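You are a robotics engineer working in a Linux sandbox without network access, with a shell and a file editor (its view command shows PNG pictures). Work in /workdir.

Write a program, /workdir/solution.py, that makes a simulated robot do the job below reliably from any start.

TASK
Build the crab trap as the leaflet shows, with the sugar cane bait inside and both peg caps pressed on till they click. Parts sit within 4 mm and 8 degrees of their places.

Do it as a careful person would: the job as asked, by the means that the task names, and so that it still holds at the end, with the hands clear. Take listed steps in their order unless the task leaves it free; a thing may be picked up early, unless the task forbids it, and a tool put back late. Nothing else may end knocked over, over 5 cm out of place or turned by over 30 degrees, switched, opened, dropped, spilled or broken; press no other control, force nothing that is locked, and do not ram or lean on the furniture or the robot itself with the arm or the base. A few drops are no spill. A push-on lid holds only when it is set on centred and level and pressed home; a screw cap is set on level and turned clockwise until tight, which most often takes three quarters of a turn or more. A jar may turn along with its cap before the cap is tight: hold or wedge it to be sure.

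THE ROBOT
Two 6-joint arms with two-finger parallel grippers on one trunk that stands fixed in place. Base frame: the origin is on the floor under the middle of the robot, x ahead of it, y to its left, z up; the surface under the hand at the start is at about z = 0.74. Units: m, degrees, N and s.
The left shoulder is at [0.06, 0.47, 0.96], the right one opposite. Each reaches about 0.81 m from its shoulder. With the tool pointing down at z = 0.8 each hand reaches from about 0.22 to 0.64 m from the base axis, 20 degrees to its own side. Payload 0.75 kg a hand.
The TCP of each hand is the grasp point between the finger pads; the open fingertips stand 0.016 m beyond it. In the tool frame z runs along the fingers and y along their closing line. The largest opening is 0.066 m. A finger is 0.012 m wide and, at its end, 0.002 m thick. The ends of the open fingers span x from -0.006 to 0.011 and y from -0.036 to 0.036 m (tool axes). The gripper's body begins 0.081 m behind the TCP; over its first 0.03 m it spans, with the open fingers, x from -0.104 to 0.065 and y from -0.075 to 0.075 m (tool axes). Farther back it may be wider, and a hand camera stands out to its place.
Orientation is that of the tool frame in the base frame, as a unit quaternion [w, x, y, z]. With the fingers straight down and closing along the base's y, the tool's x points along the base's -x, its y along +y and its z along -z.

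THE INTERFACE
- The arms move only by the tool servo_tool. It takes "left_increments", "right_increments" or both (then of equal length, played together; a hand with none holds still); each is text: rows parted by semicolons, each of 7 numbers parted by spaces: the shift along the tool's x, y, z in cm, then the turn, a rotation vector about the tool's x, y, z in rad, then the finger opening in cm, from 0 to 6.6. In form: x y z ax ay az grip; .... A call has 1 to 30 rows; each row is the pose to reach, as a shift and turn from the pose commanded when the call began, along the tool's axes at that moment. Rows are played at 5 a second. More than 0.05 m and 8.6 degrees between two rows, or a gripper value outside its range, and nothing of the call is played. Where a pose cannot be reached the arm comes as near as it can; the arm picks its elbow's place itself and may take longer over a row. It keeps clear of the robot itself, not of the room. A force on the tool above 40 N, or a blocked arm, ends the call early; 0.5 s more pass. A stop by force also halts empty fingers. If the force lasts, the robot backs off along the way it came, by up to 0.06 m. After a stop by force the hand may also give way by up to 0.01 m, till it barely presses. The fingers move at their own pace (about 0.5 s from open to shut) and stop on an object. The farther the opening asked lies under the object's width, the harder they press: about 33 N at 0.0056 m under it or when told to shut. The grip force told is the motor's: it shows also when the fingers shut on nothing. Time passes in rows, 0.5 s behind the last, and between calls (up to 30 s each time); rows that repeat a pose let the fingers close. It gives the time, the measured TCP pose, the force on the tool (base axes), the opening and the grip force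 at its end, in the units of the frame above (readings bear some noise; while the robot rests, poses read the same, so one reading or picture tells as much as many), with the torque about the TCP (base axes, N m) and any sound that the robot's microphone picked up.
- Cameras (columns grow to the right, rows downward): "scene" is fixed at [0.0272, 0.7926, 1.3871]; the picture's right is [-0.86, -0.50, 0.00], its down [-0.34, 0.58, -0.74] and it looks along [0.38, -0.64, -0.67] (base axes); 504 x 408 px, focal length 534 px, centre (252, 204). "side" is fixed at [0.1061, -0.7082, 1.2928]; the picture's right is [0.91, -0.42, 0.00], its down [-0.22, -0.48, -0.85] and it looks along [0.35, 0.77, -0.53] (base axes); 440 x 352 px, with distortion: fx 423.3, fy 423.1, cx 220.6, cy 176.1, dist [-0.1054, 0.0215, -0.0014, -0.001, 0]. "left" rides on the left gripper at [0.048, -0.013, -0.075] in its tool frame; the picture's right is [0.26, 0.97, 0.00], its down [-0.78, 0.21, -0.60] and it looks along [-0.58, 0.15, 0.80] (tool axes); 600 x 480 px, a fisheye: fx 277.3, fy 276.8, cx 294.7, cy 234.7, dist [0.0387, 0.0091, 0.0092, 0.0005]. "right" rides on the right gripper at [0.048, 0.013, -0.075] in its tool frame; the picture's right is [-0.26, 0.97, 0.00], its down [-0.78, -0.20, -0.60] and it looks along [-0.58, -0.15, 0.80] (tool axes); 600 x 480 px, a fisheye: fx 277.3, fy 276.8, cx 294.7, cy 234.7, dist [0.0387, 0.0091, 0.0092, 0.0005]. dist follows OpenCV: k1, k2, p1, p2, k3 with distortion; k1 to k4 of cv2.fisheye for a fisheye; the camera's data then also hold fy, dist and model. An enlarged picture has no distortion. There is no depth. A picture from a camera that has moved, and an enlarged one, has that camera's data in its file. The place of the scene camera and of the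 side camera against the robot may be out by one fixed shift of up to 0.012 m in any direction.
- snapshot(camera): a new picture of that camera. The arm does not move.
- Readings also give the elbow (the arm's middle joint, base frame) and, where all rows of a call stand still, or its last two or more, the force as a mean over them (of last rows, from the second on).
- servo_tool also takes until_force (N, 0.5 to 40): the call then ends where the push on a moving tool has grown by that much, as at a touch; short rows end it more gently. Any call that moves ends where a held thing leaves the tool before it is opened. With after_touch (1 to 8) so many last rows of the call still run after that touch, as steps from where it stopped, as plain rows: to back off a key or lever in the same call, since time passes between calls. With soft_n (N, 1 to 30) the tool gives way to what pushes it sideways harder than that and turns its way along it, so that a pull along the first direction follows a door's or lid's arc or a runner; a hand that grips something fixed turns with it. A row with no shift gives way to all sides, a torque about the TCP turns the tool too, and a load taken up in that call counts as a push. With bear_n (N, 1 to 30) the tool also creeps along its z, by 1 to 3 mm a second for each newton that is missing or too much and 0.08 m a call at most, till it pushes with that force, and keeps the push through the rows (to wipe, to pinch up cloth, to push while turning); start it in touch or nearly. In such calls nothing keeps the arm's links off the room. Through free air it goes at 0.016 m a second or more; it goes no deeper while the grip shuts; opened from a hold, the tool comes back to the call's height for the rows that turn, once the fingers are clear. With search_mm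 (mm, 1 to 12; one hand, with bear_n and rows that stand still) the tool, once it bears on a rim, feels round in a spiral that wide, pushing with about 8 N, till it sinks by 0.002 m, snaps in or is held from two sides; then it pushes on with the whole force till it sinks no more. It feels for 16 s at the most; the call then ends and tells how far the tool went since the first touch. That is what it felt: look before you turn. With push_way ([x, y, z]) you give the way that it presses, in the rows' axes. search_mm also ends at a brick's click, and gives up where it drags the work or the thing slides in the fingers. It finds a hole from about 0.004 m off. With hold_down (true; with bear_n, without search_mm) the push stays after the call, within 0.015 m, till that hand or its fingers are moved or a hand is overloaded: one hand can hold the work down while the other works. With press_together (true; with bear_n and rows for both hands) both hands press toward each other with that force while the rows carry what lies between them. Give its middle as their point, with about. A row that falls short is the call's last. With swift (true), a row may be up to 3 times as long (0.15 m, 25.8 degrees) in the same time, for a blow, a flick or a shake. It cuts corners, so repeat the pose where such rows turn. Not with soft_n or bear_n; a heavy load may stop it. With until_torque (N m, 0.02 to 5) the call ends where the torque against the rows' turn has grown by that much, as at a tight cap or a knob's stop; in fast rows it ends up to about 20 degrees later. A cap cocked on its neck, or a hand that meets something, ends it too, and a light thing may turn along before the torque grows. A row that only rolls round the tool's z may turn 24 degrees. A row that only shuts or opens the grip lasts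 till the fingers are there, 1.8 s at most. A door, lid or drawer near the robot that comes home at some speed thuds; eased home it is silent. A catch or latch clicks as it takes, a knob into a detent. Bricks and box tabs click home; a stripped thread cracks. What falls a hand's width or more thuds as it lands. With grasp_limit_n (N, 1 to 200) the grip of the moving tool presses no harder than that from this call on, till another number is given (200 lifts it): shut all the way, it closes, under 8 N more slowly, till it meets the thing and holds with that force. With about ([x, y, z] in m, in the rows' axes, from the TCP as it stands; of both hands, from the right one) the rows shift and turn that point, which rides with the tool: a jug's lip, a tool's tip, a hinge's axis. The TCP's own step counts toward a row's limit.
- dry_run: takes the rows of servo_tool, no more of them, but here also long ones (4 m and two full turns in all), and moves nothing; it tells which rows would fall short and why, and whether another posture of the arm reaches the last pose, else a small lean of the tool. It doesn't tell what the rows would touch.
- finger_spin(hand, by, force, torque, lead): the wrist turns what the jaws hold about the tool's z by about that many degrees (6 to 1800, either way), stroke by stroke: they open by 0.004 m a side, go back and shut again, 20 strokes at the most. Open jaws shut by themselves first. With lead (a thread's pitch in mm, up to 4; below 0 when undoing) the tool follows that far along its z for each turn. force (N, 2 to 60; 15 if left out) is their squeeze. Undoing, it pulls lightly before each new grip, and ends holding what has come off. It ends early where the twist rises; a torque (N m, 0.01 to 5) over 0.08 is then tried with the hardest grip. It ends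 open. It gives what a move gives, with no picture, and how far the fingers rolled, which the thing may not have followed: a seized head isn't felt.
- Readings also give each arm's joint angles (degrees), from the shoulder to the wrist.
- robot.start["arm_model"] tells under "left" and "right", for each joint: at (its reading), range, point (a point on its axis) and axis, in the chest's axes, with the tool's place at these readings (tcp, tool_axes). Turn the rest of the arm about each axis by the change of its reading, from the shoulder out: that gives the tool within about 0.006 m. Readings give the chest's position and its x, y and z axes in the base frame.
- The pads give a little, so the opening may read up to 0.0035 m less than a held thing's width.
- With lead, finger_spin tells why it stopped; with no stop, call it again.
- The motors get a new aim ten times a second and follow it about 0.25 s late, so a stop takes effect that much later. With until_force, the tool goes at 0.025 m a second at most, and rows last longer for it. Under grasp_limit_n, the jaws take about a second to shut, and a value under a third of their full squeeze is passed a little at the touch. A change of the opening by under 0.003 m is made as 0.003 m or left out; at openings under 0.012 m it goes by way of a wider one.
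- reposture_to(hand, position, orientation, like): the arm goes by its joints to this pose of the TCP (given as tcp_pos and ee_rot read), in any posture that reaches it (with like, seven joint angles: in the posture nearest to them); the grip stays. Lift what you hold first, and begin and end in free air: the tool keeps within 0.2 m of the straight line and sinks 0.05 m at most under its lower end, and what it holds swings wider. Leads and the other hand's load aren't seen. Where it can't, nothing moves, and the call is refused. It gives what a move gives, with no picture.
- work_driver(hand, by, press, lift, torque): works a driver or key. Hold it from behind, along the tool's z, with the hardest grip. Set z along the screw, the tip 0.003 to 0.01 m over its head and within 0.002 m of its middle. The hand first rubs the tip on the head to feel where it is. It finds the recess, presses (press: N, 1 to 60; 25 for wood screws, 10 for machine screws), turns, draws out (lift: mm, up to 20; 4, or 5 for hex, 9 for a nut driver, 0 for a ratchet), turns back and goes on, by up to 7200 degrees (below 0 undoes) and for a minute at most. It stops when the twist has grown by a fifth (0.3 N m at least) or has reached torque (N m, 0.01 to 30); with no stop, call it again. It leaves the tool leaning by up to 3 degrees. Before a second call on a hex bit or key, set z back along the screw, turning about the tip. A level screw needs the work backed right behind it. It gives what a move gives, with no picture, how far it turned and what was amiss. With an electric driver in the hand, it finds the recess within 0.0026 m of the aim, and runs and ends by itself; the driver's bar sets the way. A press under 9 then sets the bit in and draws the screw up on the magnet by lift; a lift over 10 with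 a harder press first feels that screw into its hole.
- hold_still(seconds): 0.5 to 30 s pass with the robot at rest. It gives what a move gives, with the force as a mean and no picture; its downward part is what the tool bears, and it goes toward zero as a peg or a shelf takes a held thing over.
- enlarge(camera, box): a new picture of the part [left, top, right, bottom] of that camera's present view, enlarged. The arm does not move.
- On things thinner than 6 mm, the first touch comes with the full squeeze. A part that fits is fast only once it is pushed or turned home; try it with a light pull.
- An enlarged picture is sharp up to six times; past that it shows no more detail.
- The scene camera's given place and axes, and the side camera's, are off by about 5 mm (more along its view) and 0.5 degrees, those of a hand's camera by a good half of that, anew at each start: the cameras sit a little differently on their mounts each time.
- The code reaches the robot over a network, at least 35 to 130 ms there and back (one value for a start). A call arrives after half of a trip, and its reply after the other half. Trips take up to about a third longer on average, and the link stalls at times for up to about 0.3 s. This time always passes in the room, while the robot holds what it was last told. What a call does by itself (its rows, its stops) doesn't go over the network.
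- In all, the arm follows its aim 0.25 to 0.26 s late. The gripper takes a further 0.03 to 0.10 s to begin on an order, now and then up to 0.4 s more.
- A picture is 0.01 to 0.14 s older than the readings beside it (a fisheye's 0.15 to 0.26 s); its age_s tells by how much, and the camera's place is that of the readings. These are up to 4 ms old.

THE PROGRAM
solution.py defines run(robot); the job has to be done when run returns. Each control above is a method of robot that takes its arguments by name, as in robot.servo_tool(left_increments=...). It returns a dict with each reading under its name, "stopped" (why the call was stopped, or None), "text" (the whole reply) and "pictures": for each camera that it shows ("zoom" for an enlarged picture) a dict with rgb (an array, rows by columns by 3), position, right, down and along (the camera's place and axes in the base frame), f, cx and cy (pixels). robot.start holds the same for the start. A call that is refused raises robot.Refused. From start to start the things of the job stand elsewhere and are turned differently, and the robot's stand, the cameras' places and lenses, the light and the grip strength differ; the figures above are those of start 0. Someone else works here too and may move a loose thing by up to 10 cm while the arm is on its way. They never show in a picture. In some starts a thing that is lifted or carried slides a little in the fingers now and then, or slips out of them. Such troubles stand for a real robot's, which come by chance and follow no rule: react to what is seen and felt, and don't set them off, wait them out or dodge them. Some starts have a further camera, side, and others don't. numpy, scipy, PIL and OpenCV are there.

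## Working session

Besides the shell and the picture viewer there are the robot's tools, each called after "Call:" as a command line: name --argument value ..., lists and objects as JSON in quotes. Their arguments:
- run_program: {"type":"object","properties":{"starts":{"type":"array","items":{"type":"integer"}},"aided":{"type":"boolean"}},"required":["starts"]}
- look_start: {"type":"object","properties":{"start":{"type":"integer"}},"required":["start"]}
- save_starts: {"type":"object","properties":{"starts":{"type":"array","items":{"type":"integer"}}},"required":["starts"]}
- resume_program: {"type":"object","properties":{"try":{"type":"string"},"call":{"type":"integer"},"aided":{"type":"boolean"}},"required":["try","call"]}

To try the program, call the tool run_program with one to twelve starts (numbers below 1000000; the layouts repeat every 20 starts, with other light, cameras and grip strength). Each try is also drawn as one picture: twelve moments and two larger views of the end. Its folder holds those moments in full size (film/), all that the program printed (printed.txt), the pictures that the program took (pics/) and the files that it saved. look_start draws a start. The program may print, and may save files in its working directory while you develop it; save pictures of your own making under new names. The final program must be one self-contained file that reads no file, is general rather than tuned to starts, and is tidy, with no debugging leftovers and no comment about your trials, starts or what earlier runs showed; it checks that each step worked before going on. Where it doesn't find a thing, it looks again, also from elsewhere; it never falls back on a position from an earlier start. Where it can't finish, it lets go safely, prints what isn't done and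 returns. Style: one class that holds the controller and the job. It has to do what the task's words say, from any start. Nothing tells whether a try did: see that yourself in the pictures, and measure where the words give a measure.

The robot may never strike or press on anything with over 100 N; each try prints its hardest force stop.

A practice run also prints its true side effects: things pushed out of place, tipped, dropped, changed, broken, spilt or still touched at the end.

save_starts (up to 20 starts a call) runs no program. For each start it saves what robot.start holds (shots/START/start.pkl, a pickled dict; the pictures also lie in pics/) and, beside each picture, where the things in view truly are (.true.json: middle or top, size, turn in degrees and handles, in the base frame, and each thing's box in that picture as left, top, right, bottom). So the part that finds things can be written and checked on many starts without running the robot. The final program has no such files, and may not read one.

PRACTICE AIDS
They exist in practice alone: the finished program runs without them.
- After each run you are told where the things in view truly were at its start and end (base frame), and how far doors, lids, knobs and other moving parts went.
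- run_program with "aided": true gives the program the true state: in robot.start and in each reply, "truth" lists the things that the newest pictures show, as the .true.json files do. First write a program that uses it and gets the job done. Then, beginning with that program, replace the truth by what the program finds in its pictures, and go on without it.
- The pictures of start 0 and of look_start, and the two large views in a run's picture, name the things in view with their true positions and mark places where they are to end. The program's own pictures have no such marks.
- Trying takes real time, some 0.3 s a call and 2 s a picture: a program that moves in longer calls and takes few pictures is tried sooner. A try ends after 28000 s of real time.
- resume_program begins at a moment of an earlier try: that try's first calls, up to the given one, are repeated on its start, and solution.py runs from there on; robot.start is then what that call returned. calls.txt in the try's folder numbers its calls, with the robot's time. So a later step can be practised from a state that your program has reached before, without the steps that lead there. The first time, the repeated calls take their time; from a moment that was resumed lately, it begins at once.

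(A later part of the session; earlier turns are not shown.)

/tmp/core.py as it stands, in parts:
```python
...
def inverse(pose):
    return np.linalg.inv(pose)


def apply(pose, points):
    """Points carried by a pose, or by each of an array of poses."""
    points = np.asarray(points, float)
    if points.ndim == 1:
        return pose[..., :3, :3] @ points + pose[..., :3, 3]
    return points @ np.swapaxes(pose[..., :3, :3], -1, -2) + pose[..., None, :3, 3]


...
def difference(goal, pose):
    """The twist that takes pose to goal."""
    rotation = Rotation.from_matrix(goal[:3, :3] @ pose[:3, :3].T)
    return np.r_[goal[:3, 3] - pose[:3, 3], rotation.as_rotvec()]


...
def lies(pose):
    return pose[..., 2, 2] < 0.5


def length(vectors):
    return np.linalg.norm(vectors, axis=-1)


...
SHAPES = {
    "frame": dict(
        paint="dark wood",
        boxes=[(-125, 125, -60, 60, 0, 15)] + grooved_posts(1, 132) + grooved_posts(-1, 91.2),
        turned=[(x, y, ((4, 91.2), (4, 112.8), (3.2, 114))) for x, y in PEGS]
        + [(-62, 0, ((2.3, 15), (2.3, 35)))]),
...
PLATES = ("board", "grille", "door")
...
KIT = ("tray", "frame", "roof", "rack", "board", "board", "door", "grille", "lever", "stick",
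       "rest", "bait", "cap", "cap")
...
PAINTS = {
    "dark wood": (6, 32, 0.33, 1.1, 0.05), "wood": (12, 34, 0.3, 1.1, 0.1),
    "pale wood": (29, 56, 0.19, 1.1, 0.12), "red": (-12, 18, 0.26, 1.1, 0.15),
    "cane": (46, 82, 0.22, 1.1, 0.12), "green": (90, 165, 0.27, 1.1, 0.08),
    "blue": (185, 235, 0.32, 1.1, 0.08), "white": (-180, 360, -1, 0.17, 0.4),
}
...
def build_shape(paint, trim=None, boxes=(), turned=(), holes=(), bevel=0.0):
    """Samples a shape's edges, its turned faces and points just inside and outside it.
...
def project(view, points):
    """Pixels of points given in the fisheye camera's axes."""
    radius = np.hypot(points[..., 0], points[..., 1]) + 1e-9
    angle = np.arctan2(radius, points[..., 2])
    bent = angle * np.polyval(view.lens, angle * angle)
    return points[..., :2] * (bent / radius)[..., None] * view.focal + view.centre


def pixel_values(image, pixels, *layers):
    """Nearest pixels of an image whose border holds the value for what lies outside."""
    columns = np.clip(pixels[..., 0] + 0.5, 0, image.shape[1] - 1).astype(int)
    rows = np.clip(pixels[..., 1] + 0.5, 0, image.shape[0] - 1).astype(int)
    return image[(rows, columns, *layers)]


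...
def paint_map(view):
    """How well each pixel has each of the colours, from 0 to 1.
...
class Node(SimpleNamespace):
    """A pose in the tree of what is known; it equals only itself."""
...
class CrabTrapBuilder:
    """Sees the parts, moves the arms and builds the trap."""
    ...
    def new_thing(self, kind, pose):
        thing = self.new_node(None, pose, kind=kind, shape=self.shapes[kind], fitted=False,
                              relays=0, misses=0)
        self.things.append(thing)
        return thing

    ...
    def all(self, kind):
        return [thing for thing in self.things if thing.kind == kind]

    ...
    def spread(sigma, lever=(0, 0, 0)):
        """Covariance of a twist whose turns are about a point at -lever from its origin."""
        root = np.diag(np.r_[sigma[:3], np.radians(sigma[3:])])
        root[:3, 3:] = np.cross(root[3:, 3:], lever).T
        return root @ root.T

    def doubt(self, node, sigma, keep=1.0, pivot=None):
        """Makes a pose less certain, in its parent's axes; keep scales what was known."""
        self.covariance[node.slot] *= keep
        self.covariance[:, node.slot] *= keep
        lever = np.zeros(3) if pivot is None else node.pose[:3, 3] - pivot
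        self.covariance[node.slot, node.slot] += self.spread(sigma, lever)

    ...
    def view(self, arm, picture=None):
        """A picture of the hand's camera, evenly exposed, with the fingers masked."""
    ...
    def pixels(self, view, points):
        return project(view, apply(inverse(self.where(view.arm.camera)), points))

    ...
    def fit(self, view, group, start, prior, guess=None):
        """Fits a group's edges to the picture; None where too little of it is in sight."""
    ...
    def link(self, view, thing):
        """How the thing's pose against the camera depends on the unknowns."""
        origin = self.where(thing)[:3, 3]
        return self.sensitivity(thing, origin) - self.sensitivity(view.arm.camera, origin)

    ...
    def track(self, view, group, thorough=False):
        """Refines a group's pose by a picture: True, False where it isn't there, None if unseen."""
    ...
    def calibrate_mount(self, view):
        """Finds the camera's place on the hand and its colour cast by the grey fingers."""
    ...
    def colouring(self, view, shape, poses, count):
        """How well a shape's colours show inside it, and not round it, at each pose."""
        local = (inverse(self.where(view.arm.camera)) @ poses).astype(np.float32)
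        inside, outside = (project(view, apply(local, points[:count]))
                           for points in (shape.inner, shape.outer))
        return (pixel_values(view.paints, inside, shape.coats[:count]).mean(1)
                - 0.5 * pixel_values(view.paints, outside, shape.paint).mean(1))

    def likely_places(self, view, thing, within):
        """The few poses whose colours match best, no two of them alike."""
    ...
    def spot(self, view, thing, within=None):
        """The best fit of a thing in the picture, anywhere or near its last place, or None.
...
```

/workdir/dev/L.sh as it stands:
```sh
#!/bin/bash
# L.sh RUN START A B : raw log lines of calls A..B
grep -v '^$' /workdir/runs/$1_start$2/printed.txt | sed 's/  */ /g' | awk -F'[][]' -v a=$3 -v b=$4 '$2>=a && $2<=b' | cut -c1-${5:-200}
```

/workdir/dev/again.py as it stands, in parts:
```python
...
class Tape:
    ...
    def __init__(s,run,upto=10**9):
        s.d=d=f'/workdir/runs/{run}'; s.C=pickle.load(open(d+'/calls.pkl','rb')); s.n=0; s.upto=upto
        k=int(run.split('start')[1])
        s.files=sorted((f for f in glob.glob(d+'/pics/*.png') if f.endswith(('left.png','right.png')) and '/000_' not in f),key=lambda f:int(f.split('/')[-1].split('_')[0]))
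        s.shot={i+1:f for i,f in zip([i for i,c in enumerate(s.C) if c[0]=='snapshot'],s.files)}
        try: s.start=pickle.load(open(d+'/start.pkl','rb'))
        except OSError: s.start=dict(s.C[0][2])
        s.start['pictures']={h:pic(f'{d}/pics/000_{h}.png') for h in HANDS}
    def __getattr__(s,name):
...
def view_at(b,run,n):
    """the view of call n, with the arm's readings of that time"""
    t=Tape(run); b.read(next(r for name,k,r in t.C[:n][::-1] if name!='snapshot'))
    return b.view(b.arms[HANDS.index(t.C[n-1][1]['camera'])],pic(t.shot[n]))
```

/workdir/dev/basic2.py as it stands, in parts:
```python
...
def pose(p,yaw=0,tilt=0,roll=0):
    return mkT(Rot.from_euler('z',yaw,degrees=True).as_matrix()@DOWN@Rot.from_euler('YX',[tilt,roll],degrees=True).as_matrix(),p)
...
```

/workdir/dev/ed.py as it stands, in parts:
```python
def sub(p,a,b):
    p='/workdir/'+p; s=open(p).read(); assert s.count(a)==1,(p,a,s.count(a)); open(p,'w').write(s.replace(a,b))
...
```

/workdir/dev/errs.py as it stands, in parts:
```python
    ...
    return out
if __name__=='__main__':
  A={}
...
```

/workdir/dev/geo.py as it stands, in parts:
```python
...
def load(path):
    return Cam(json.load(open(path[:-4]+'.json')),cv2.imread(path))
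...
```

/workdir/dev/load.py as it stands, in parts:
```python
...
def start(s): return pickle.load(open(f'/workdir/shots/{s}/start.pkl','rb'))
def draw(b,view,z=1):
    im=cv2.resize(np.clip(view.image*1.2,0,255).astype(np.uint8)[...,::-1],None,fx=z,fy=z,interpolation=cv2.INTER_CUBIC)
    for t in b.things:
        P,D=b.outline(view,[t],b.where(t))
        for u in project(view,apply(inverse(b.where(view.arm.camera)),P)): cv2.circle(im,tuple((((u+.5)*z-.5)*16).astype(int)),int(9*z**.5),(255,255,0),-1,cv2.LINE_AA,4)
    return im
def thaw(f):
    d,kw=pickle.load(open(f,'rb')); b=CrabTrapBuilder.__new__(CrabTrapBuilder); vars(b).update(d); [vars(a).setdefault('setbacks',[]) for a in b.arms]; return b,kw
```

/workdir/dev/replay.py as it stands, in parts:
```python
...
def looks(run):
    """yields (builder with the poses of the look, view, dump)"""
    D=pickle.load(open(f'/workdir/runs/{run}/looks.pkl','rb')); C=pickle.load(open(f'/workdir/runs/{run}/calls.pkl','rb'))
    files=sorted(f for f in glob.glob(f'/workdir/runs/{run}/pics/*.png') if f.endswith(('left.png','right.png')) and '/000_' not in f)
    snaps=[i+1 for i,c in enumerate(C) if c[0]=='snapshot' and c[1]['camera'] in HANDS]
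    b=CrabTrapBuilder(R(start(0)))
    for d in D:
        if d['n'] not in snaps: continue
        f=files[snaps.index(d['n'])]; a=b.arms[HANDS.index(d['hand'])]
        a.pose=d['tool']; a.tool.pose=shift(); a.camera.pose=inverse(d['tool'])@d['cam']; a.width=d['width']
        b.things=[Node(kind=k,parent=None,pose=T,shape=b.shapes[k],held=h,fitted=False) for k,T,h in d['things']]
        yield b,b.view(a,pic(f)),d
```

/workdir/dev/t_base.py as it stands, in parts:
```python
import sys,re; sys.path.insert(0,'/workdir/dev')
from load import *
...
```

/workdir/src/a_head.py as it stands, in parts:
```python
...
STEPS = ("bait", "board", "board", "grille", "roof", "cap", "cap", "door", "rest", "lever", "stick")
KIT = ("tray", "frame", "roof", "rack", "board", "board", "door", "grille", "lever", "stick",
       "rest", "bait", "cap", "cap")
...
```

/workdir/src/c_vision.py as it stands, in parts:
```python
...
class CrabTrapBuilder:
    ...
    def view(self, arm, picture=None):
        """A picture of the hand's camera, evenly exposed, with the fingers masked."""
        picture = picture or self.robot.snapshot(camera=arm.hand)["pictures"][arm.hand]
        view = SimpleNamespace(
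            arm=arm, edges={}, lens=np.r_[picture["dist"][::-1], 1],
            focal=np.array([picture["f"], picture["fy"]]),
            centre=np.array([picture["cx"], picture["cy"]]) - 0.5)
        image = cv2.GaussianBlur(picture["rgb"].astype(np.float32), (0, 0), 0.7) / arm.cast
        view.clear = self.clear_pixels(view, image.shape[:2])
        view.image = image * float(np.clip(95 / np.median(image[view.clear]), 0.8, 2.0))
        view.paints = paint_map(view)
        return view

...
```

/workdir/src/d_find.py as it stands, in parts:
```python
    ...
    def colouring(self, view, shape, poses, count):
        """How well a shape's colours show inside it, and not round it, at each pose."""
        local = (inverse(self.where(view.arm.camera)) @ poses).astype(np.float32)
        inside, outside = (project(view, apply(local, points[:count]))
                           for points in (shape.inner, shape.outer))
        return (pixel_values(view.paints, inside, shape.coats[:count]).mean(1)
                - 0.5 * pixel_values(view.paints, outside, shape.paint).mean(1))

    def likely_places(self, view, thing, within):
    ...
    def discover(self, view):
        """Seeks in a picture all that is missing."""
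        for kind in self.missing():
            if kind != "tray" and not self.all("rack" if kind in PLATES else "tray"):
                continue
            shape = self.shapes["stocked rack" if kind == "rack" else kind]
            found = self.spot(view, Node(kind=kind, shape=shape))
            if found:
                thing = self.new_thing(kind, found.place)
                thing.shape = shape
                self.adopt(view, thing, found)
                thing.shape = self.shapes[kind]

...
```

View /tmp/m.jpg

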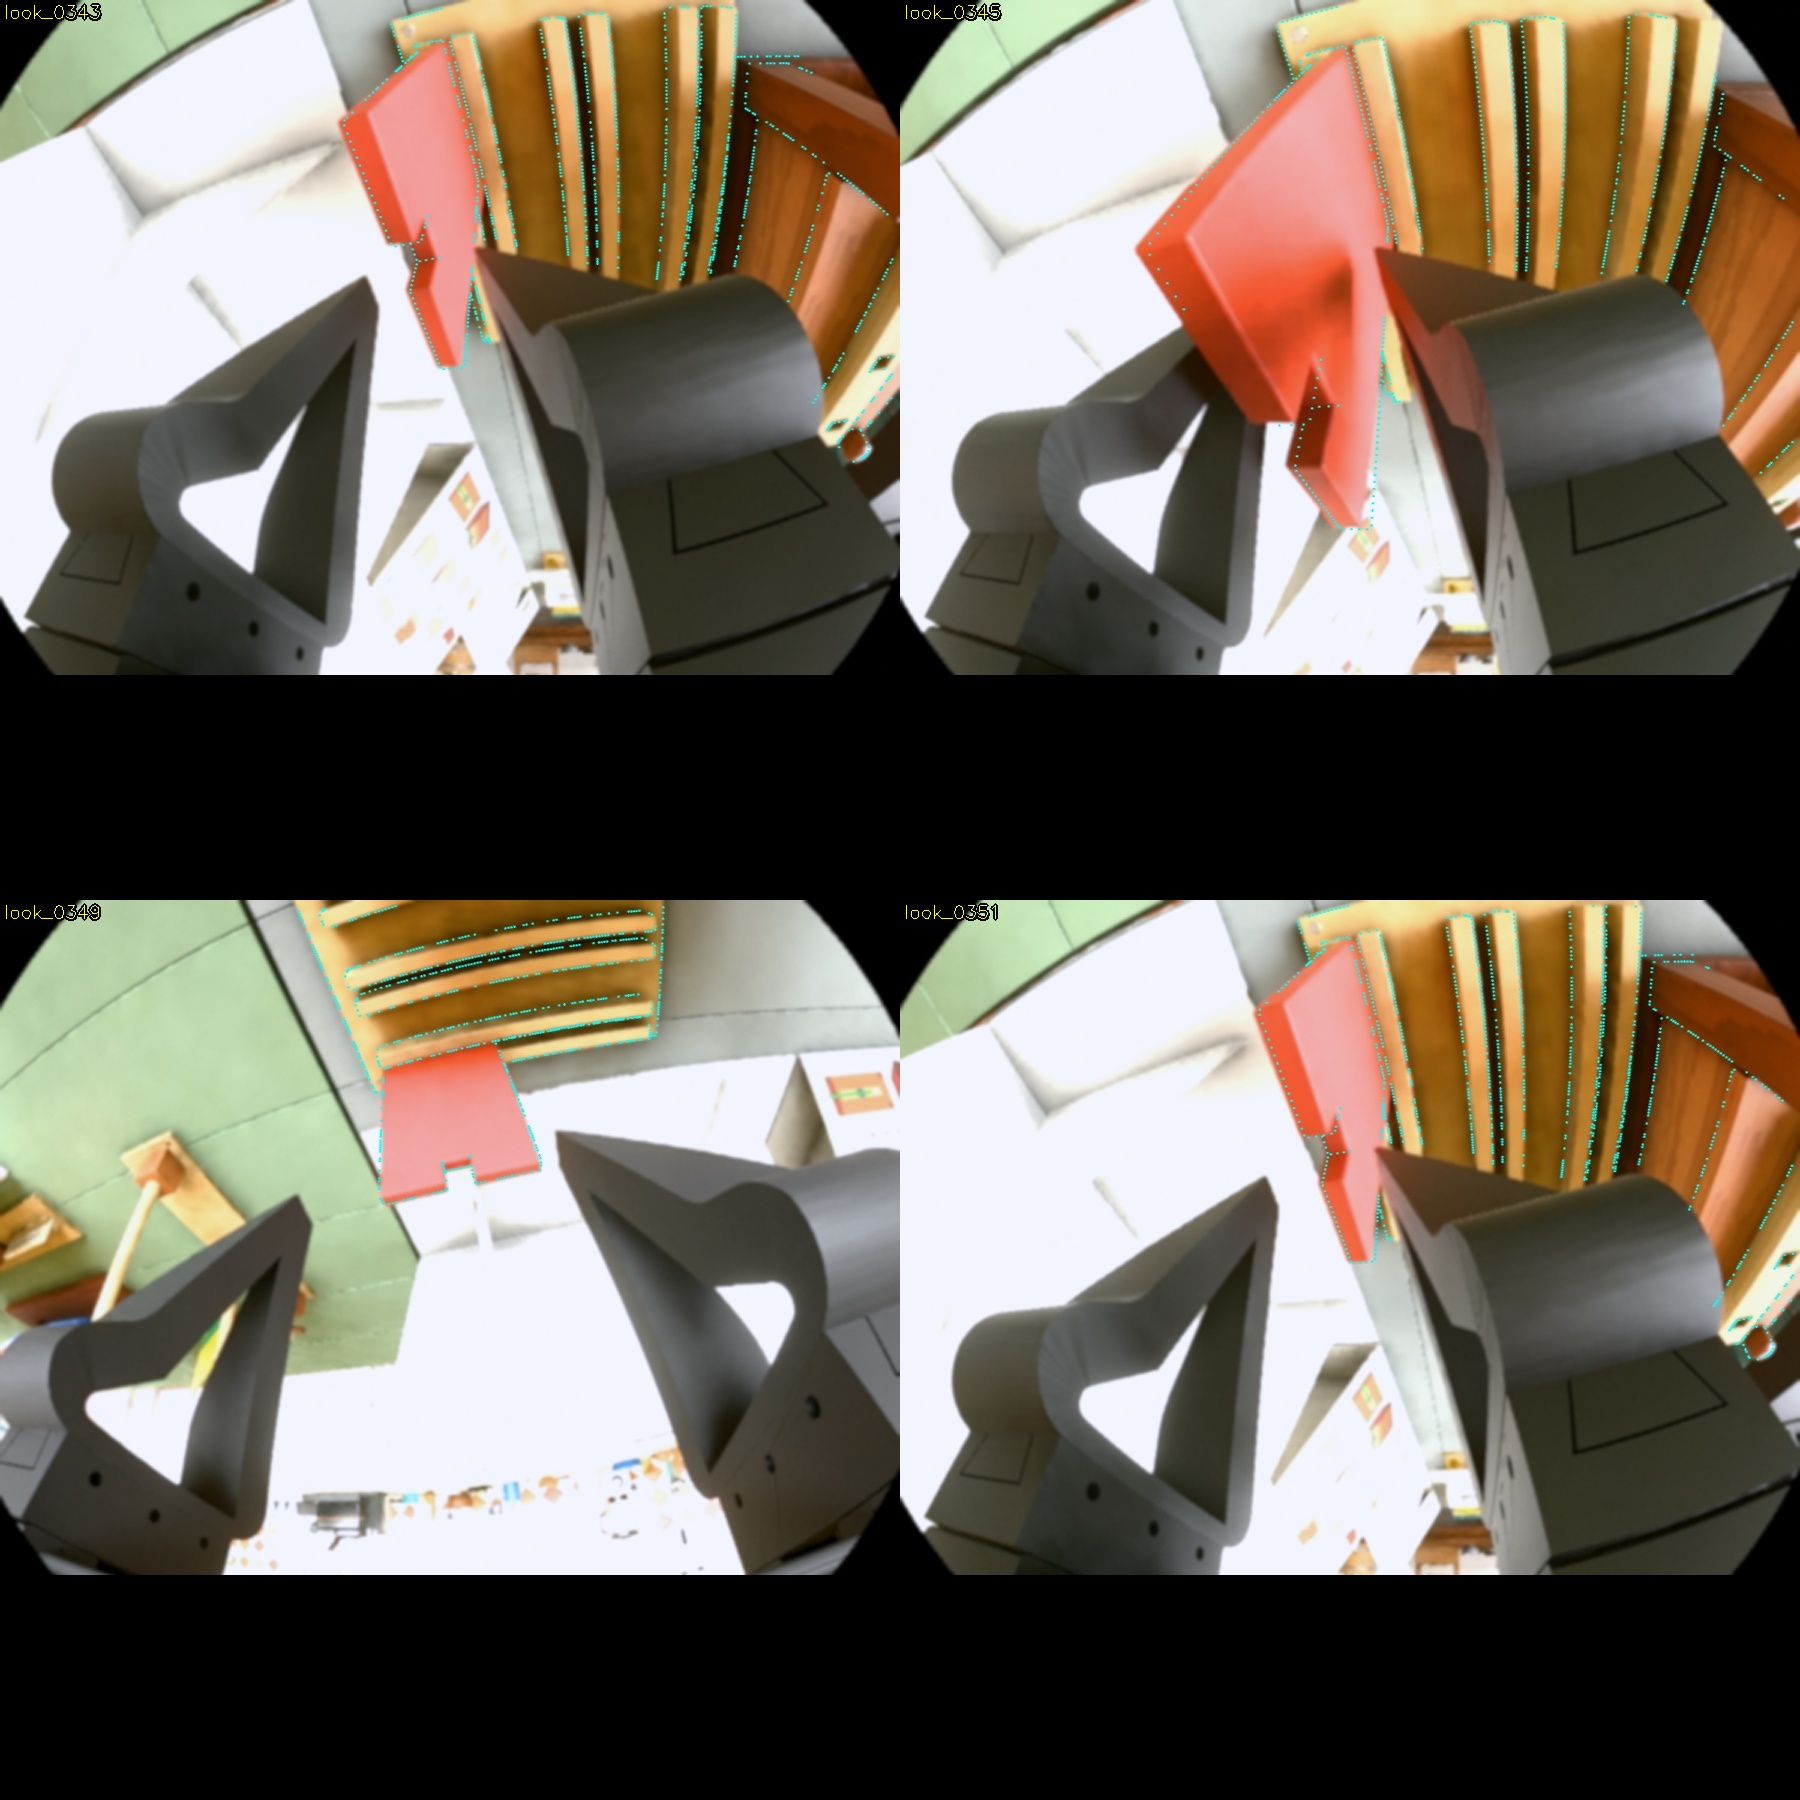

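```bash
cd /workdir && cat > /tmp/t113.py <<'E'
import sys; sys.path.insert(0,'/workdir/dev')
from again import *
run='032_start113'
t=Tape(run); b=CrabTrapBuilder(t)
for arm in b.arms: b.calibrate_mount(b.view(arm,t.start['pictures'][arm.hand])); print(arm.cast)
D={d['n']:d for d in pickle.load(open(f'/workdir/runs/{run}/looks.pkl','rb'))}
ims=[]
for n in (7,13,15,17,23,35,39,47,53,55,63,65):
    v=view_at(b,run,n)
    P=v.paints; names=list(PAINTS)
    px=project(v,apply(inverse(D[n]['cam']),(214,408,760.))).astype(int)
    im=np.clip(v.image*1.6,0,255).astype(np.uint8)[...,::-1]
    pm=(np.dstack([P[...,names.index('cane')]]*3)*255).astype(np.uint8)
    c=[cv2.resize(cv2.getRectSubPix(np.ascontiguousarray(i),(100,100),(float(px[0]),float(px[1]))),None,fx=2.5,fy=2.5,interpolation=cv2.INTER_CUBIC) for i in (im,pm)]
    ims.append(np.vstack(c))
cv2.imwrite('/tmp/m.jpg',np.vstack([np.hstack(ims[:6]),np.hstack(ims[6:])]))
E
python3 /tmp/t113.py; bash dev/L.sh 032 126 564 650 170 | grep -v 'rub -\?[0-9]* \|^$' | awk 'NR<=14 || NR%4==0' | head -50
```

```text
[1.11 1.   0.84]
[1.08 1.   0.89]
[564] LOOK l trap 466 0.74/1.0/1 frame 139 0.70/1.0/2 
[564] PLACED lever True [0.2 0 -0.3 0.1 0 -0.3] err [0.4 0.2 -0.2] 779s
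[564] WAY stick left 5 grip [0 -1 116] [-0.13 0.48 -0.87]
[567] LOOK l <stick 1.01/82 1.01/82> 
[569] LOOK l 
[570] took [-1 -0.4 -0.6 0 0.1 0.2]
[574] LOOK r trap 611 0.76/1.0/3 frame 93 0.76/1.0/2 stick 79 0.48/1.0/1!! (w 78 0.49/0) | slid [0 0 0] err [0.2 -0.1 1.2]
[575] LOOK l trap 398 0.75/0.9/0 frame 66 0.75/0.8/1 stick 101 0.74/1.0/5 | slid [-0.5 0.1 -1.2] err [-1.3 0 1.2]
[575] off [1.3 -0.9 120.4 -0.3 -1.1 0.2]
[577] LOOK r trap 614 0.75/0.9/0 frame 87 0.75/0.9/1 stick 76 0.50/1.0/5 (w 76 0.52/0) | slid [-0.3 -0.1 -0.5] err [-0.4 0.5 1.5]
[578] LOOK l trap 360 0.74/1.0/0 frame 49 0.78/1.0/0 stick 101 0.72/0.9/0 | slid [-0.4 -0.2 -0.5] err [-0.5 0.5 0.5]
[578] off [-3 2.2 112 0.3 0.6 0]
[582] rub 1.7 [0 0] at [-1.1 0.1 1.2] F [4 -6 4]
[583] rub 0.4 [0 0] at [-0.5 0.2 0] F [4 -8 3]
[585] rub -2.2 [0 0] at [0.3 -0.5 -2.4] F [-2 1 -3]
[589] LOOK l trap 410 0.74/1.0/1 frame 45 0.76/1.0/0 stick 92 0.74/0.9/1 | slid [-0.3 -0.3 0] err [0 0 0.9]
[592] off [-1.7 -1.9 69.8 -0.2 0.2 -0.1]
[599] rub -2.2 [-0.4 0.7] at [-1 0.3 -5] F [9 -11 0]
[603] LOOK r trap 587 0.76/1.0/0 frame 78 0.75/1.0/0 stick 51 0.65/1.0/1 (w 51 0.67/0) | slid [-0.2 -0.8 -0.3] err [-0.8 0 -0.5]
[608] LOOK l trap 467 0.74/1.0/6 frame 46 0.66/1.0/4 stick 43 0.77/0.8/1 | slid [-0.2 -0.7 0.1] err [-0.2 -0.4 0.3]
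[611] rub -2.4 [0.5 -0.5] at [3.2 -0.1 1] F [2 -5 7]
[615] rub -2.4 [-0.5 -0.8] at [2.4 -0.1 1.1] F [0 -1 6]
[619] rub -2.4 [-1.1 0.4] at [0.4 -0.6 1.1] F [-5 7 2]
[623] rub -2.5 [0.2 1.3] at [1.8 0.2 1] F [0 2 5]
[627] LOOK r trap 550 0.75/1.0/0 frame 75 0.71/1.0/0 stick 14 0.63/1.0/1 (w 13 0.72/0) | slid [-0.1 -0.8 1] err [0.2 0.4 0]
[630] rub -1.6 [-0.6 0.2] at [-0.2 -1.3 1] F [-6 8 2]
[634] rub -2.6 [0.2 0.9] at [1.3 0.1 0.9] F [-1 0 4]
[638] rub -2.4 [1.1 0] at [1.4 0.9 1.3] F [-3 4 2]
[642] rub -2.6 [0.2 -1.3] at [2 0.5 0.9] F [3 -5 7]
[646] rub -2.5 [-1.4 -0.5] at [1.6 0.4 1] F [0 0 5]
[648] TROUBLE the stick does not go home
```

View /tmp/m.jpg

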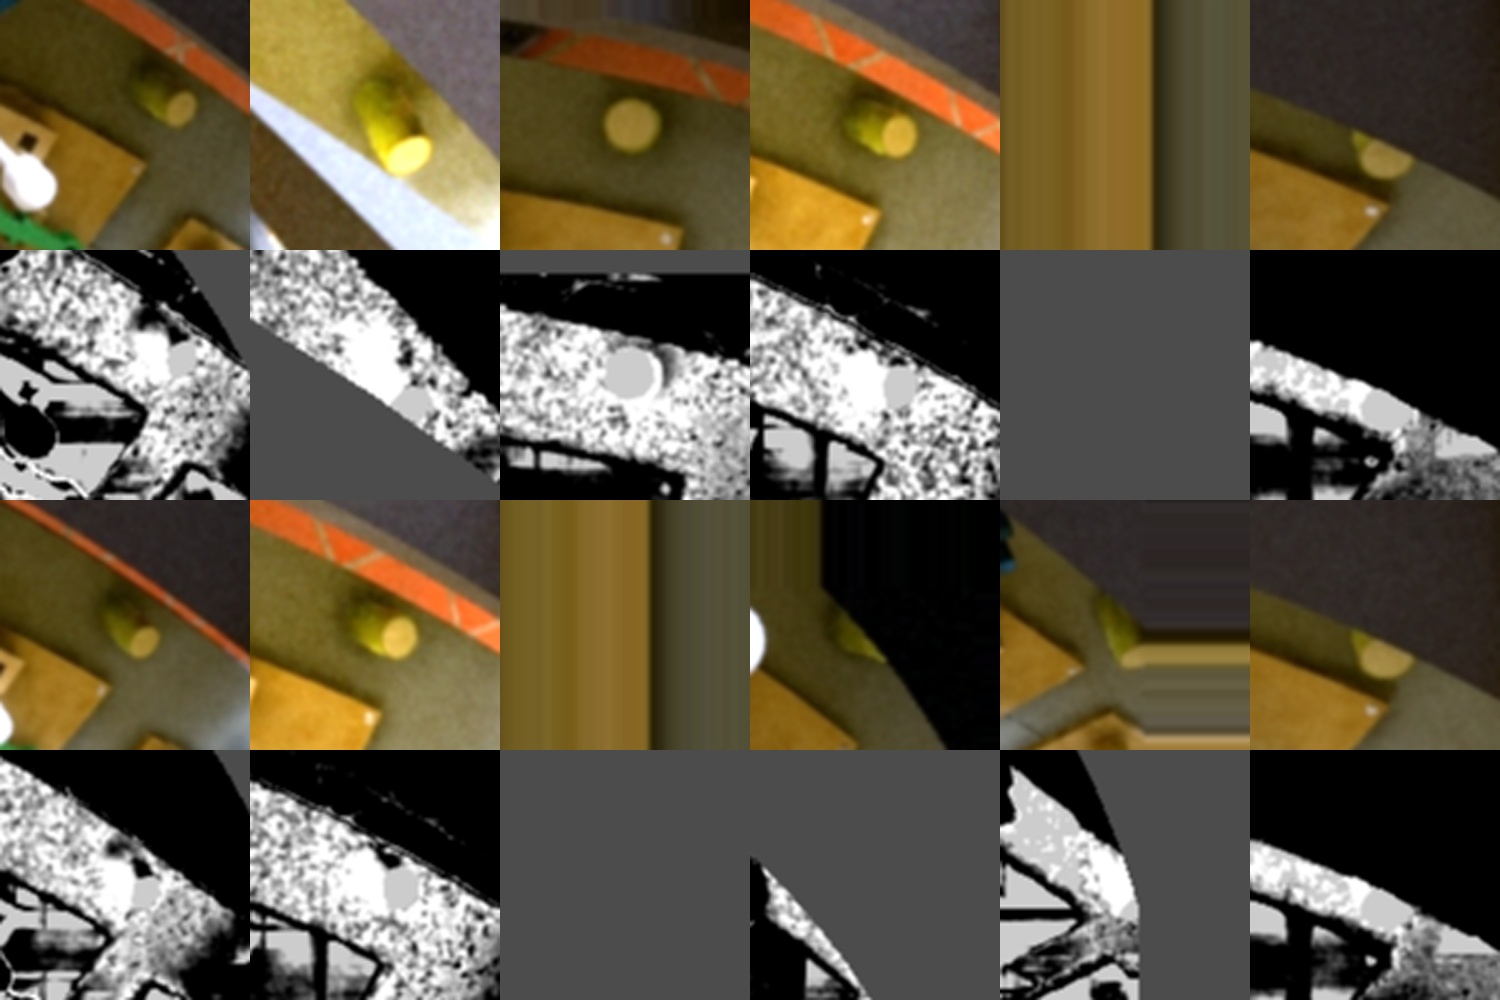

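```bash
cd /workdir && cat > dev/t_spot.py <<'E'
"""t_spot.py TAG : spots every kind in every recorded survey view, with the things before it in KIT known."""
import os; os.environ['OMP_NUM_THREADS']=os.environ['OPENBLAS_NUM_THREADS']='1'
from again import *
from multiprocessing import Pool
cv2.setNumThreads(1)
def runs():
    out={}
    for d in sorted(glob.glob('/workdir/runs/0[2-9]*_start*')):
        r=d.split('/')[-1]
        if r>='024' and glob.glob(d+'/step_*.pkl') and os.path.exists(d+'/start.pkl') and not r.startswith(('029','030')): out[r.split('start')[1]]=r
    return list(out.values())+['031_start113','032_start113']
def one(run):
    d='/workdir/runs/'+run; res=[]
    try:
        t=Tape(run)
        if run.endswith('113'):
            b=CrabTrapBuilder(t)
            for arm in b.arms: b.calibrate_mount(b.view(arm,t.start['pictures'][arm.hand]))
            D={x['n']:x for x in pickle.load(open('/workdir/runs/031_start113/looks.pkl','rb'))}
            for k,T,_ in D[51]['things']:
                if k not in PLATES: b.doubt(b.new_thing(k,T),(2,2,.05,.02,.02,1))
            last=200
        else:
            f=sorted(glob.glob(d+'/step_*.pkl'))[0]; b,_=thaw(f); last=int(f[-8:-4]); b.shapes={k:build_shape(**s) for k,s in SHAPES.items()}
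        full=list(b.things)
        for x in full: x.shape=b.shapes[x.kind]
        C0=b.covariance.copy()
        for n in [n for n in sorted(t.shot) if n<=last][:(12 if run.endswith('113') else 6)]:
            b.covariance=C0.copy(); v=view_at(b,run,n)
            for a in b.arms: b.covariance[a.slot,a.slot]+=np.diag(np.radians((.3,.3,.3,.5,.5,.5))**2)
            for i,kind in enumerate(KIT):
                if KIT[:i].count(kind) or kind not in KINDS or not any(x.kind==kind for x in full): continue
                b.things=[x for x in full if KIT.index(x.kind)<i]; b.inspected=[]; b.hints={}; b.random=np.random.default_rng(0)
                shape=b.shapes['stocked rack' if kind=='rack' else kind]; got=[]
                b.note=lambda tag,*a: got.append(a[2][0]) if tag=='spot' else None
                ok=b.spot(v,Node(kind=kind,shape=shape))
                right=stance=False; merit=count=0
                if got:
                    g=got[0]; merit,count=g.merit,g.count
                    x=min((x for x in full if x.kind==kind),key=lambda x:length(apply(g.place,shape.middle)-apply(x.pose,shape.middle)))
                    right=length(apply(g.place,shape.middle)-apply(x.pose,shape.middle))<28
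                    stance=bool(lies(g.place))==bool(lies(x.pose))
                res.append((run,n,kind,bool(ok),bool(right),stance,merit,count))
    except Exception as e:
        import traceback; print(run,traceback.format_exc()[-300:])
    return res
KINDS=sys.argv[2].split(',') if len(sys.argv)>2 else KIT
if __name__=='__main__':
    t0=time.time(); R=runs()
    with Pool(2) as p: res=sum(p.map(one,R,1),[])
    pickle.dump(res,open('/tmp/spot_%s.pkl'%sys.argv[1],'wb'))
    print(len(R),'runs %.0fs'%(time.time()-t0))
    for k in dict.fromkeys(KINDS):
        r=[x for x in res if x[2]==k]
        never=[run for run in R if any(x[0]==run for x in r) and not any(x[0]==run and x[3] and x[4] for x in r)]
        print('%-7s hits %3d (stance wrong %d) near-miss %3d false %2d'%(k,sum(x[3] and x[4] for x in r),sum(x[3] and x[4] and not x[5] for x in r),sum(x[4] and not x[3] for x in r),sum(x[3] and not x[4] for x in r)),
              '113:',sum(x[3] and x[4] for x in r if x[0].endswith('113')),'never',[n[-6:] for n in never],'F',[(x[0][-5:],x[1],round(x[6],2)) for x in r if x[3] and not x[4]][:6])
E
timeout 570 python3 dev/t_spot.py old tray,bait
```

```text
29 runs 93s
tray    hits  52 (stance wrong 0) near-miss   8 false  0 113: 7 never ['tart81', 'tart91', 'tart93', 'art111', 'art120', 'art124'] F []
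bait    hits  74 (stance wrong 1) near-miss  15 false  0 113: 6 never ['tart91', 'art103'] F []
```

```bash
cd /workdir && timeout 575 python3 dev/t_spot.py old
```

```text
29 runs 374s
tray    hits  52 (stance wrong 0) near-miss   8 false  0 113: 7 never ['tart81', 'tart91', 'tart93', 'art111', 'art120', 'art124'] F []
frame   hits 103 (stance wrong 0) near-miss   1 false  0 113: 17 never ['tart90', 'art110'] F []
roof    hits  87 (stance wrong 0) near-miss   0 false 21 113: 11 never [] F [('rt106', 10, np.float64(0.82)), ('art81', 10, np.float64(0.84)), ('art82', 10, np.float64(0.84)), ('art88', 10, np.float64(0.76)), ('art90', 10, np.float64(0.76)), ('art97', 10, np.float64(0.81))]
rack    hits  88 (stance wrong 0) near-miss   5 false  0 113: 13 never [] F []
board   hits  65 (stance wrong 0) near-miss   3 false  4 113: 0 never ['art126'] F [('art93', 15, np.float64(0.87)), ('rt126', 7, np.float64(0.99)), ('rt126', 10, np.float64(1.03)), ('rt134', 12, np.float64(0.98))]
door    hits  44 (stance wrong 0) near-miss   0 false  2 113: 0 never [] F [('art90', 7, np.float64(0.86)), ('rt110', 7, np.float64(0.85))]
grille  hits  51 (stance wrong 0) near-miss   4 false  0 113: 0 never [] F []
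lever   hits 103 (stance wrong 0) near-miss   2 false  0 113: 16 never [] F []
stick   hits  81 (stance wrong 0) near-miss   0 false  0 113: 4 never [] F []
rest    hits  67 (stance wrong 0) near-miss   4 false  0 113: 6 never [] F []
bait    hits  74 (stance wrong 1) near-miss  15 false  0 113: 6 never ['tart91', 'art103'] F []
cap     hits  87 (stance wrong 0) near-miss   6 false  0 113: 10 never [] F []
```

```bash
cd /workdir && cp -r src /tmp/src_032 && python3 - <<'E'
import sys; sys.path.insert(0,'dev')
from ed import sub
p='src/d_find.py'
sub(p,'''        """How well a shape's colours show inside it, and not round it, at each pose."""
''','''        """How well a shape's colours show inside it, and not round it, at each pose.

        Only what stands out from the ground round it counts, as a shade may tint that alike.
        """
''')
sub(p,'''        return (pixel_values(view.paints, inside, shape.coats[:count]).mean(1)
                - 0.5 * pixel_values(view.paints, outside, shape.paint).mean(1))
''','''        ground = np.median(pixel_values(view.tones, outside), axis=1, keepdims=True)

        def painted(pixels, coats):
            contrast = np.minimum(length(pixel_values(view.tones, pixels) - ground) / 0.3, 1)
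            return (pixel_values(view.paints, pixels, coats) * contrast).mean(1)

        return painted(inside, shape.coats[:count]) - 0.5 * painted(outside, shape.paint)
''')
sub('src/c_vision.py','''        view.paints = paint_map(view)
''','''        view.paints, view.tones = paint_map(view), np.log(view.image + 15)
''')
sub('src/a_head.py','''KIT = ("tray", "frame", "roof", "rack", "board",''','''KIT = ("tray", "rack", "frame", "roof", "board",''')
E
timeout 578 python3 dev/t_spot.py new
```

```text
29 runs 404s
tray    hits  64 (stance wrong 0) near-miss   9 false  0 113: 10 never ['tart81', 'tart91', 'tart93', 'art111', 'art120'] F []
rack    hits  72 (stance wrong 0) near-miss   4 false  1 113: 9 never [] F [('rt113', 7, np.float64(0.83))]
frame   hits 110 (stance wrong 0) near-miss   3 false  0 113: 17 never ['tart90'] F []
roof    hits  93 (stance wrong 0) near-miss   0 false  0 113: 13 never [] F []
board   hits  64 (stance wrong 0) near-miss   4 false  3 113: 0 never ['art126'] F [('art93', 15, np.float64(0.87)), ('rt126', 7, np.float64(0.94)), ('rt126', 10, np.float64(0.99))]
door    hits  44 (stance wrong 0) near-miss   0 false  2 113: 0 never [] F [('art90', 7, np.float64(0.86)), ('rt110', 7, np.float64(0.86))]
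grille  hits  51 (stance wrong 0) near-miss   5 false  0 113: 0 never [] F []
lever   hits 103 (stance wrong 0) near-miss   1 false  0 113: 16 never [] F []
stick   hits  81 (stance wrong 0) near-miss   0 false  0 113: 4 never [] F []
rest    hits  67 (stance wrong 0) near-miss   4 false  0 113: 6 never [] F []
bait    hits  83 (stance wrong 1) near-miss   8 false  0 113: 7 never [] F []
cap     hits  85 (stance wrong 0) near-miss   6 false  1 113: 9 never [] F [('rt124', 5, np.float64(0.93))]
```

```bash
cd /workdir && sed -i 's/^KIT = ("tray", "rack", "frame", "roof", "board",/KIT = ("tray", "frame", "rack", "roof", "board",/' src/a_head.py && python3 - <<'E'
import pickle
R=pickle.load(open('/tmp/spot_new.pkl','rb'))
runs=sorted({x[0] for x in R})
for r in runs:
    print(r[-8:],' '.join('%d:%s%.2f/%d'%(x[1],'+' if x[3] and x[4] else '~' if x[4] else '-',x[6],x[7]) if x[7] else '%d:.'%x[1] for x in R if x[0]==r and x[2]=='tray'))
print([x for x in R if x[3] and not x[4]])
E
grep -h 'tray' runs/032_start120/printed.txt | head -4 | cut -c1-200;  grep -h 'tray' runs/031_start111/printed.txt | head -4 | cut -c1-200
```

```text
start106 5:~0.75/232 7:~0.76/169 10:-0.65/266 13:+0.85/271 15:+0.85/214
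_start81 5:. 7:. 10:-0.65/305 13:.
_start82 5:+0.81/228 7:+0.79/207 10:-0.67/292 13:.
_start88 5:+0.85/226 7:+0.86/216 10:-0.63/312 13:+0.87/292 15:. 17:+0.81/213
_start90 5:. 7:. 10:-0.70/265 12:. 15:+0.92/228 17:+0.86/277
_start91 5:. 7:. 10:. 13:.
_start92 5:+0.95/265 7:+0.89/203 10:-0.66/286 12:. 15:+0.94/290 17:+0.92/261
_start93 5:. 7:. 10:-0.71/291 13:. 15:~0.68/249
_start95 5:+0.87/217 7:+0.82/199 10:-0.64/289 13:+0.92/291 15:+0.89/153
_start97 5:+0.95/252 7:~0.70/199 10:-0.66/295 13:. 15:+0.95/291 17:+0.94/276
_start98 5:+0.85/233 7:+0.85/210 10:-0.66/281 13:+0.90/175
_start99 5:+0.82/271 7:. 10:. 13:+0.80/219
start102 5:+0.83/228 7:+0.83/203 10:-0.68/293 13:.
start103 5:+0.90/263 7:. 10:. 13:+0.88/237
start110 5:. 7:. 10:-0.67/261 12:-0.64/279 15:+0.85/238 17:.
start111 5:. 7:. 10:-0.63/291 13:. 15:.
start113 5:+0.81/274 7:+0.78/208 10:-0.64/265 12:. 15:+0.94/263 17:. 19:+0.80/276 21:. 24:. 27:. 29:+0.79/238 32:-0.66/292
start108 5:+0.86/222 7:+0.88/213 10:-0.62/308 13:+0.91/291 15:~0.67/280 17:+0.77/272
start113 5:+0.84/273 7:+0.78/206 10:. 13:. 15:+0.85/290 17:+0.82/277 20:. 23:. 25:+0.77/231 28:-0.65/278 30:. 33:~0.76/199
start120 5:~0.72/265 7:. 10:-0.63/293 12:.
start121 5:+0.89/265 7:+0.78/205 10:. 13:.
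start124 5:. 7:. 10:. 13:. 15:+0.77/195
start125 5:+0.84/251 8:+0.77/200 10:. 12:.
start126 5:+0.83/232 7:+0.81/198 10:-0.67/290 13:+0.91/211
start127 5:+0.81/250 8:. 10:-0.65/291 12:+0.89/191
start129 5:~0.74/261 7:~0.65/198 10:-0.66/294 13:. 15:+0.81/245
start132 5:+0.95/270 7:+0.90/206 10:. 13:+0.93/261
start134 5:. 7:+0.88/222 10:-0.66/294 12:+0.84/158
start135 5:+0.85/209 7:. 10:-0.64/315 13:+0.92/291 15:+0.90/202
[('028_start90', 7, 'door', True, False, True, np.float64(0.8640095316779706), 37), ('028_start93', 15, 'board', True, False, True, np.float64(0.8688936188728432), 50), ('031_start110', 7, 'door', True, False, True, np.float64(0.8591574614335536), 38), ('032_start124', 5, 'cap', True, False, True, np.float64(0.929626162136734), 17), ('032_start126', 7, 'board', True, False, True, np.float64(0.9358240471143139), 53), ('032_start126', 10, 'board', True, False, True, np.float64(0.9865406947105084), 81), ('031_start113', 7, 'rack', True, False, True, np.float64(0.8317120867113158), 246)]
[5] LOOK l <tray 0.79/265 0.79/260> <frame 0.85/217 0.82/228> <roof 0.94/222 0.93/223> <lever 1.00/113 0.99/113> <stick 1.03/34 1.03/34> <rest 0.98/47 0.92/47> <bait 1.04/23 1.04/23> <cap 1.07/14 1.06
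[7] LOOK l frame 413 0.69/0.8/7 tray 184 0.64/0.9/3 (w 179 0.66/3) <frame 0.88/413 0.88/413> <roof 0.94/161 0.94/161> <lever 1.01/84 1.01/84> <stick 1.00/37 1.00/37> <bait 1.00/24 1.00/24> <cap 1.07/1
[54]   dragged [375 -9] 4 astray 5 twist -0.5 [-0.2 0.1] F [1 -4 1]
[56]   dragged [360 -19] 0 astray 17 twist 0.3 [-0.3 0] F [8 8 -4]
[5] LOOK l <tray 0.80/270 0.80/270> <frame 0.80/256 0.79/255> <roof 0.98/245 0.98/244> <rack 0.64/199> <lever 1.05/117 1.05/117> <stick 1.00/32 1.00/32> <rest 0.98/45 0.98/45> <bait 0.94/12 0.94/12> <
[7] LOOK l frame 476 0.60/0.9/4 (w 477 0.60/3) tray 150 0.62/0.9/2 (w 148 0.63/3) lever 62 0.66/0.9/1 (w 63 0.70/0) cap 16 0.50/0.9/1 (w 16 0.63/0) <frame 0.78/480> <roof 0.83/122 0.83/123> <lever 0.9
[13] LOOK l frame 211 0.62/0.9/5 (w 199 0.63/3) tray 258 0.59/0.9/7 (w 259 0.60/2) <roof 0.77/177 0.68/181> <lever 1.02/117 1.02/116> <stick 0.95/52 0.95/52> <rest 0.93/58 0.93/58> <cap 0.97/25 0.97/2
[58]   dragged [327 43] 75 astray 17 twist -1.0 [-0.1 0.1] F [-6 8 4]
```

```bash
cd /workdir && cat > /tmp/tt.py <<'E'
import sys; sys.path.insert(0,'/workdir/dev')
from again import *
ims=[]
for run,n in (('032_start120',5),('031_start111',5),('028_start81',5),('028_start91',5),('032_start124',5),('028_start93',5),('032_start132',5),('032_start129',5)):
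    b,_=thaw(sorted(glob.glob(f'/workdir/runs/{run}/step_*.pkl'))[0]); v=view_at(b,run,n)
    tray=b.all('tray')[0]
    for a in b.arms: b.covariance[a.slot,a.slot]+=np.diag(np.radians((.3,.3,.3,.5,.5,.5))**2)
    b.track(v,b.all('roof'));b.track(v,b.all('lever'))
    b.things=[tray]; link=b.link(v,tray); f=b.fit(v,[tray],tray.pose,link@b.covariance@link.T+b.spread((3,3,0,0,0,2)))
    print(run,f.count,'%.2f %.2f'%(f.edges,f.colour),f.shown,b.colouring(v,tray.shape,f.pose[None],70),difference(f.pose,tray.pose), np.min([length(p[:2,3]-f.pose[:2,3]) for p in b.likely_places(v,tray,None)]))
    tray.pose=f.pose
    im=draw(b,v,2.2); c=b.pixels(v,apply(tray.pose,tray.shape.middle))*2.2
    ims.append(cv2.getRectSubPix(im,(520,340),(float(c[0]),float(c[1]))))
cv2.imwrite('/tmp/m.jpg',np.vstack([np.hstack(ims[i:i+3]+[0*ims[0]]*(3-len(ims[i:i+3]))) for i in (0,3,6)]))
E
python3 /tmp/tt.py
```

```text
032_start120 261 0.66 0.71 70 [0.39] [-0.13  0.45 -0.35  0.   -0.   -0.  ] 38.90556123028715
031_start111 270 0.68 0.83 70 [0.43] [-0.41  0.06  0.67 -0.    0.    0.  ] 28.898646625252084
028_start81 262 0.74 0.68 70 [0.51] [ 0.46  0.   -0.51  0.   -0.   -0.  ] 44.685837897363605
028_start91 272 0.68 0.85 70 [0.43] [-0.25 -0.2  -0.01  0.   -0.   -0.  ] 30.729095842247492
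032_start124 257 0.67 0.88 70 [0.52] [-0.56 -0.13 -0.    0.    0.    0.  ] 22.180557399405252
028_start93 272 0.67 0.86 70 [0.51] [-0.26 -0.16 -0.12  0.   -0.    0.  ] 37.6390547163905
032_start132 270 0.73 0.94 70 [0.7] [ 0.1   0.22 -0.69  0.   -0.   -0.  ] 4.166317546307292
032_start129 256 0.63 0.68 70 [0.4] [-2.8  -5.24 -0.17  0.   -0.   -0.02] 19.30136059181672
```

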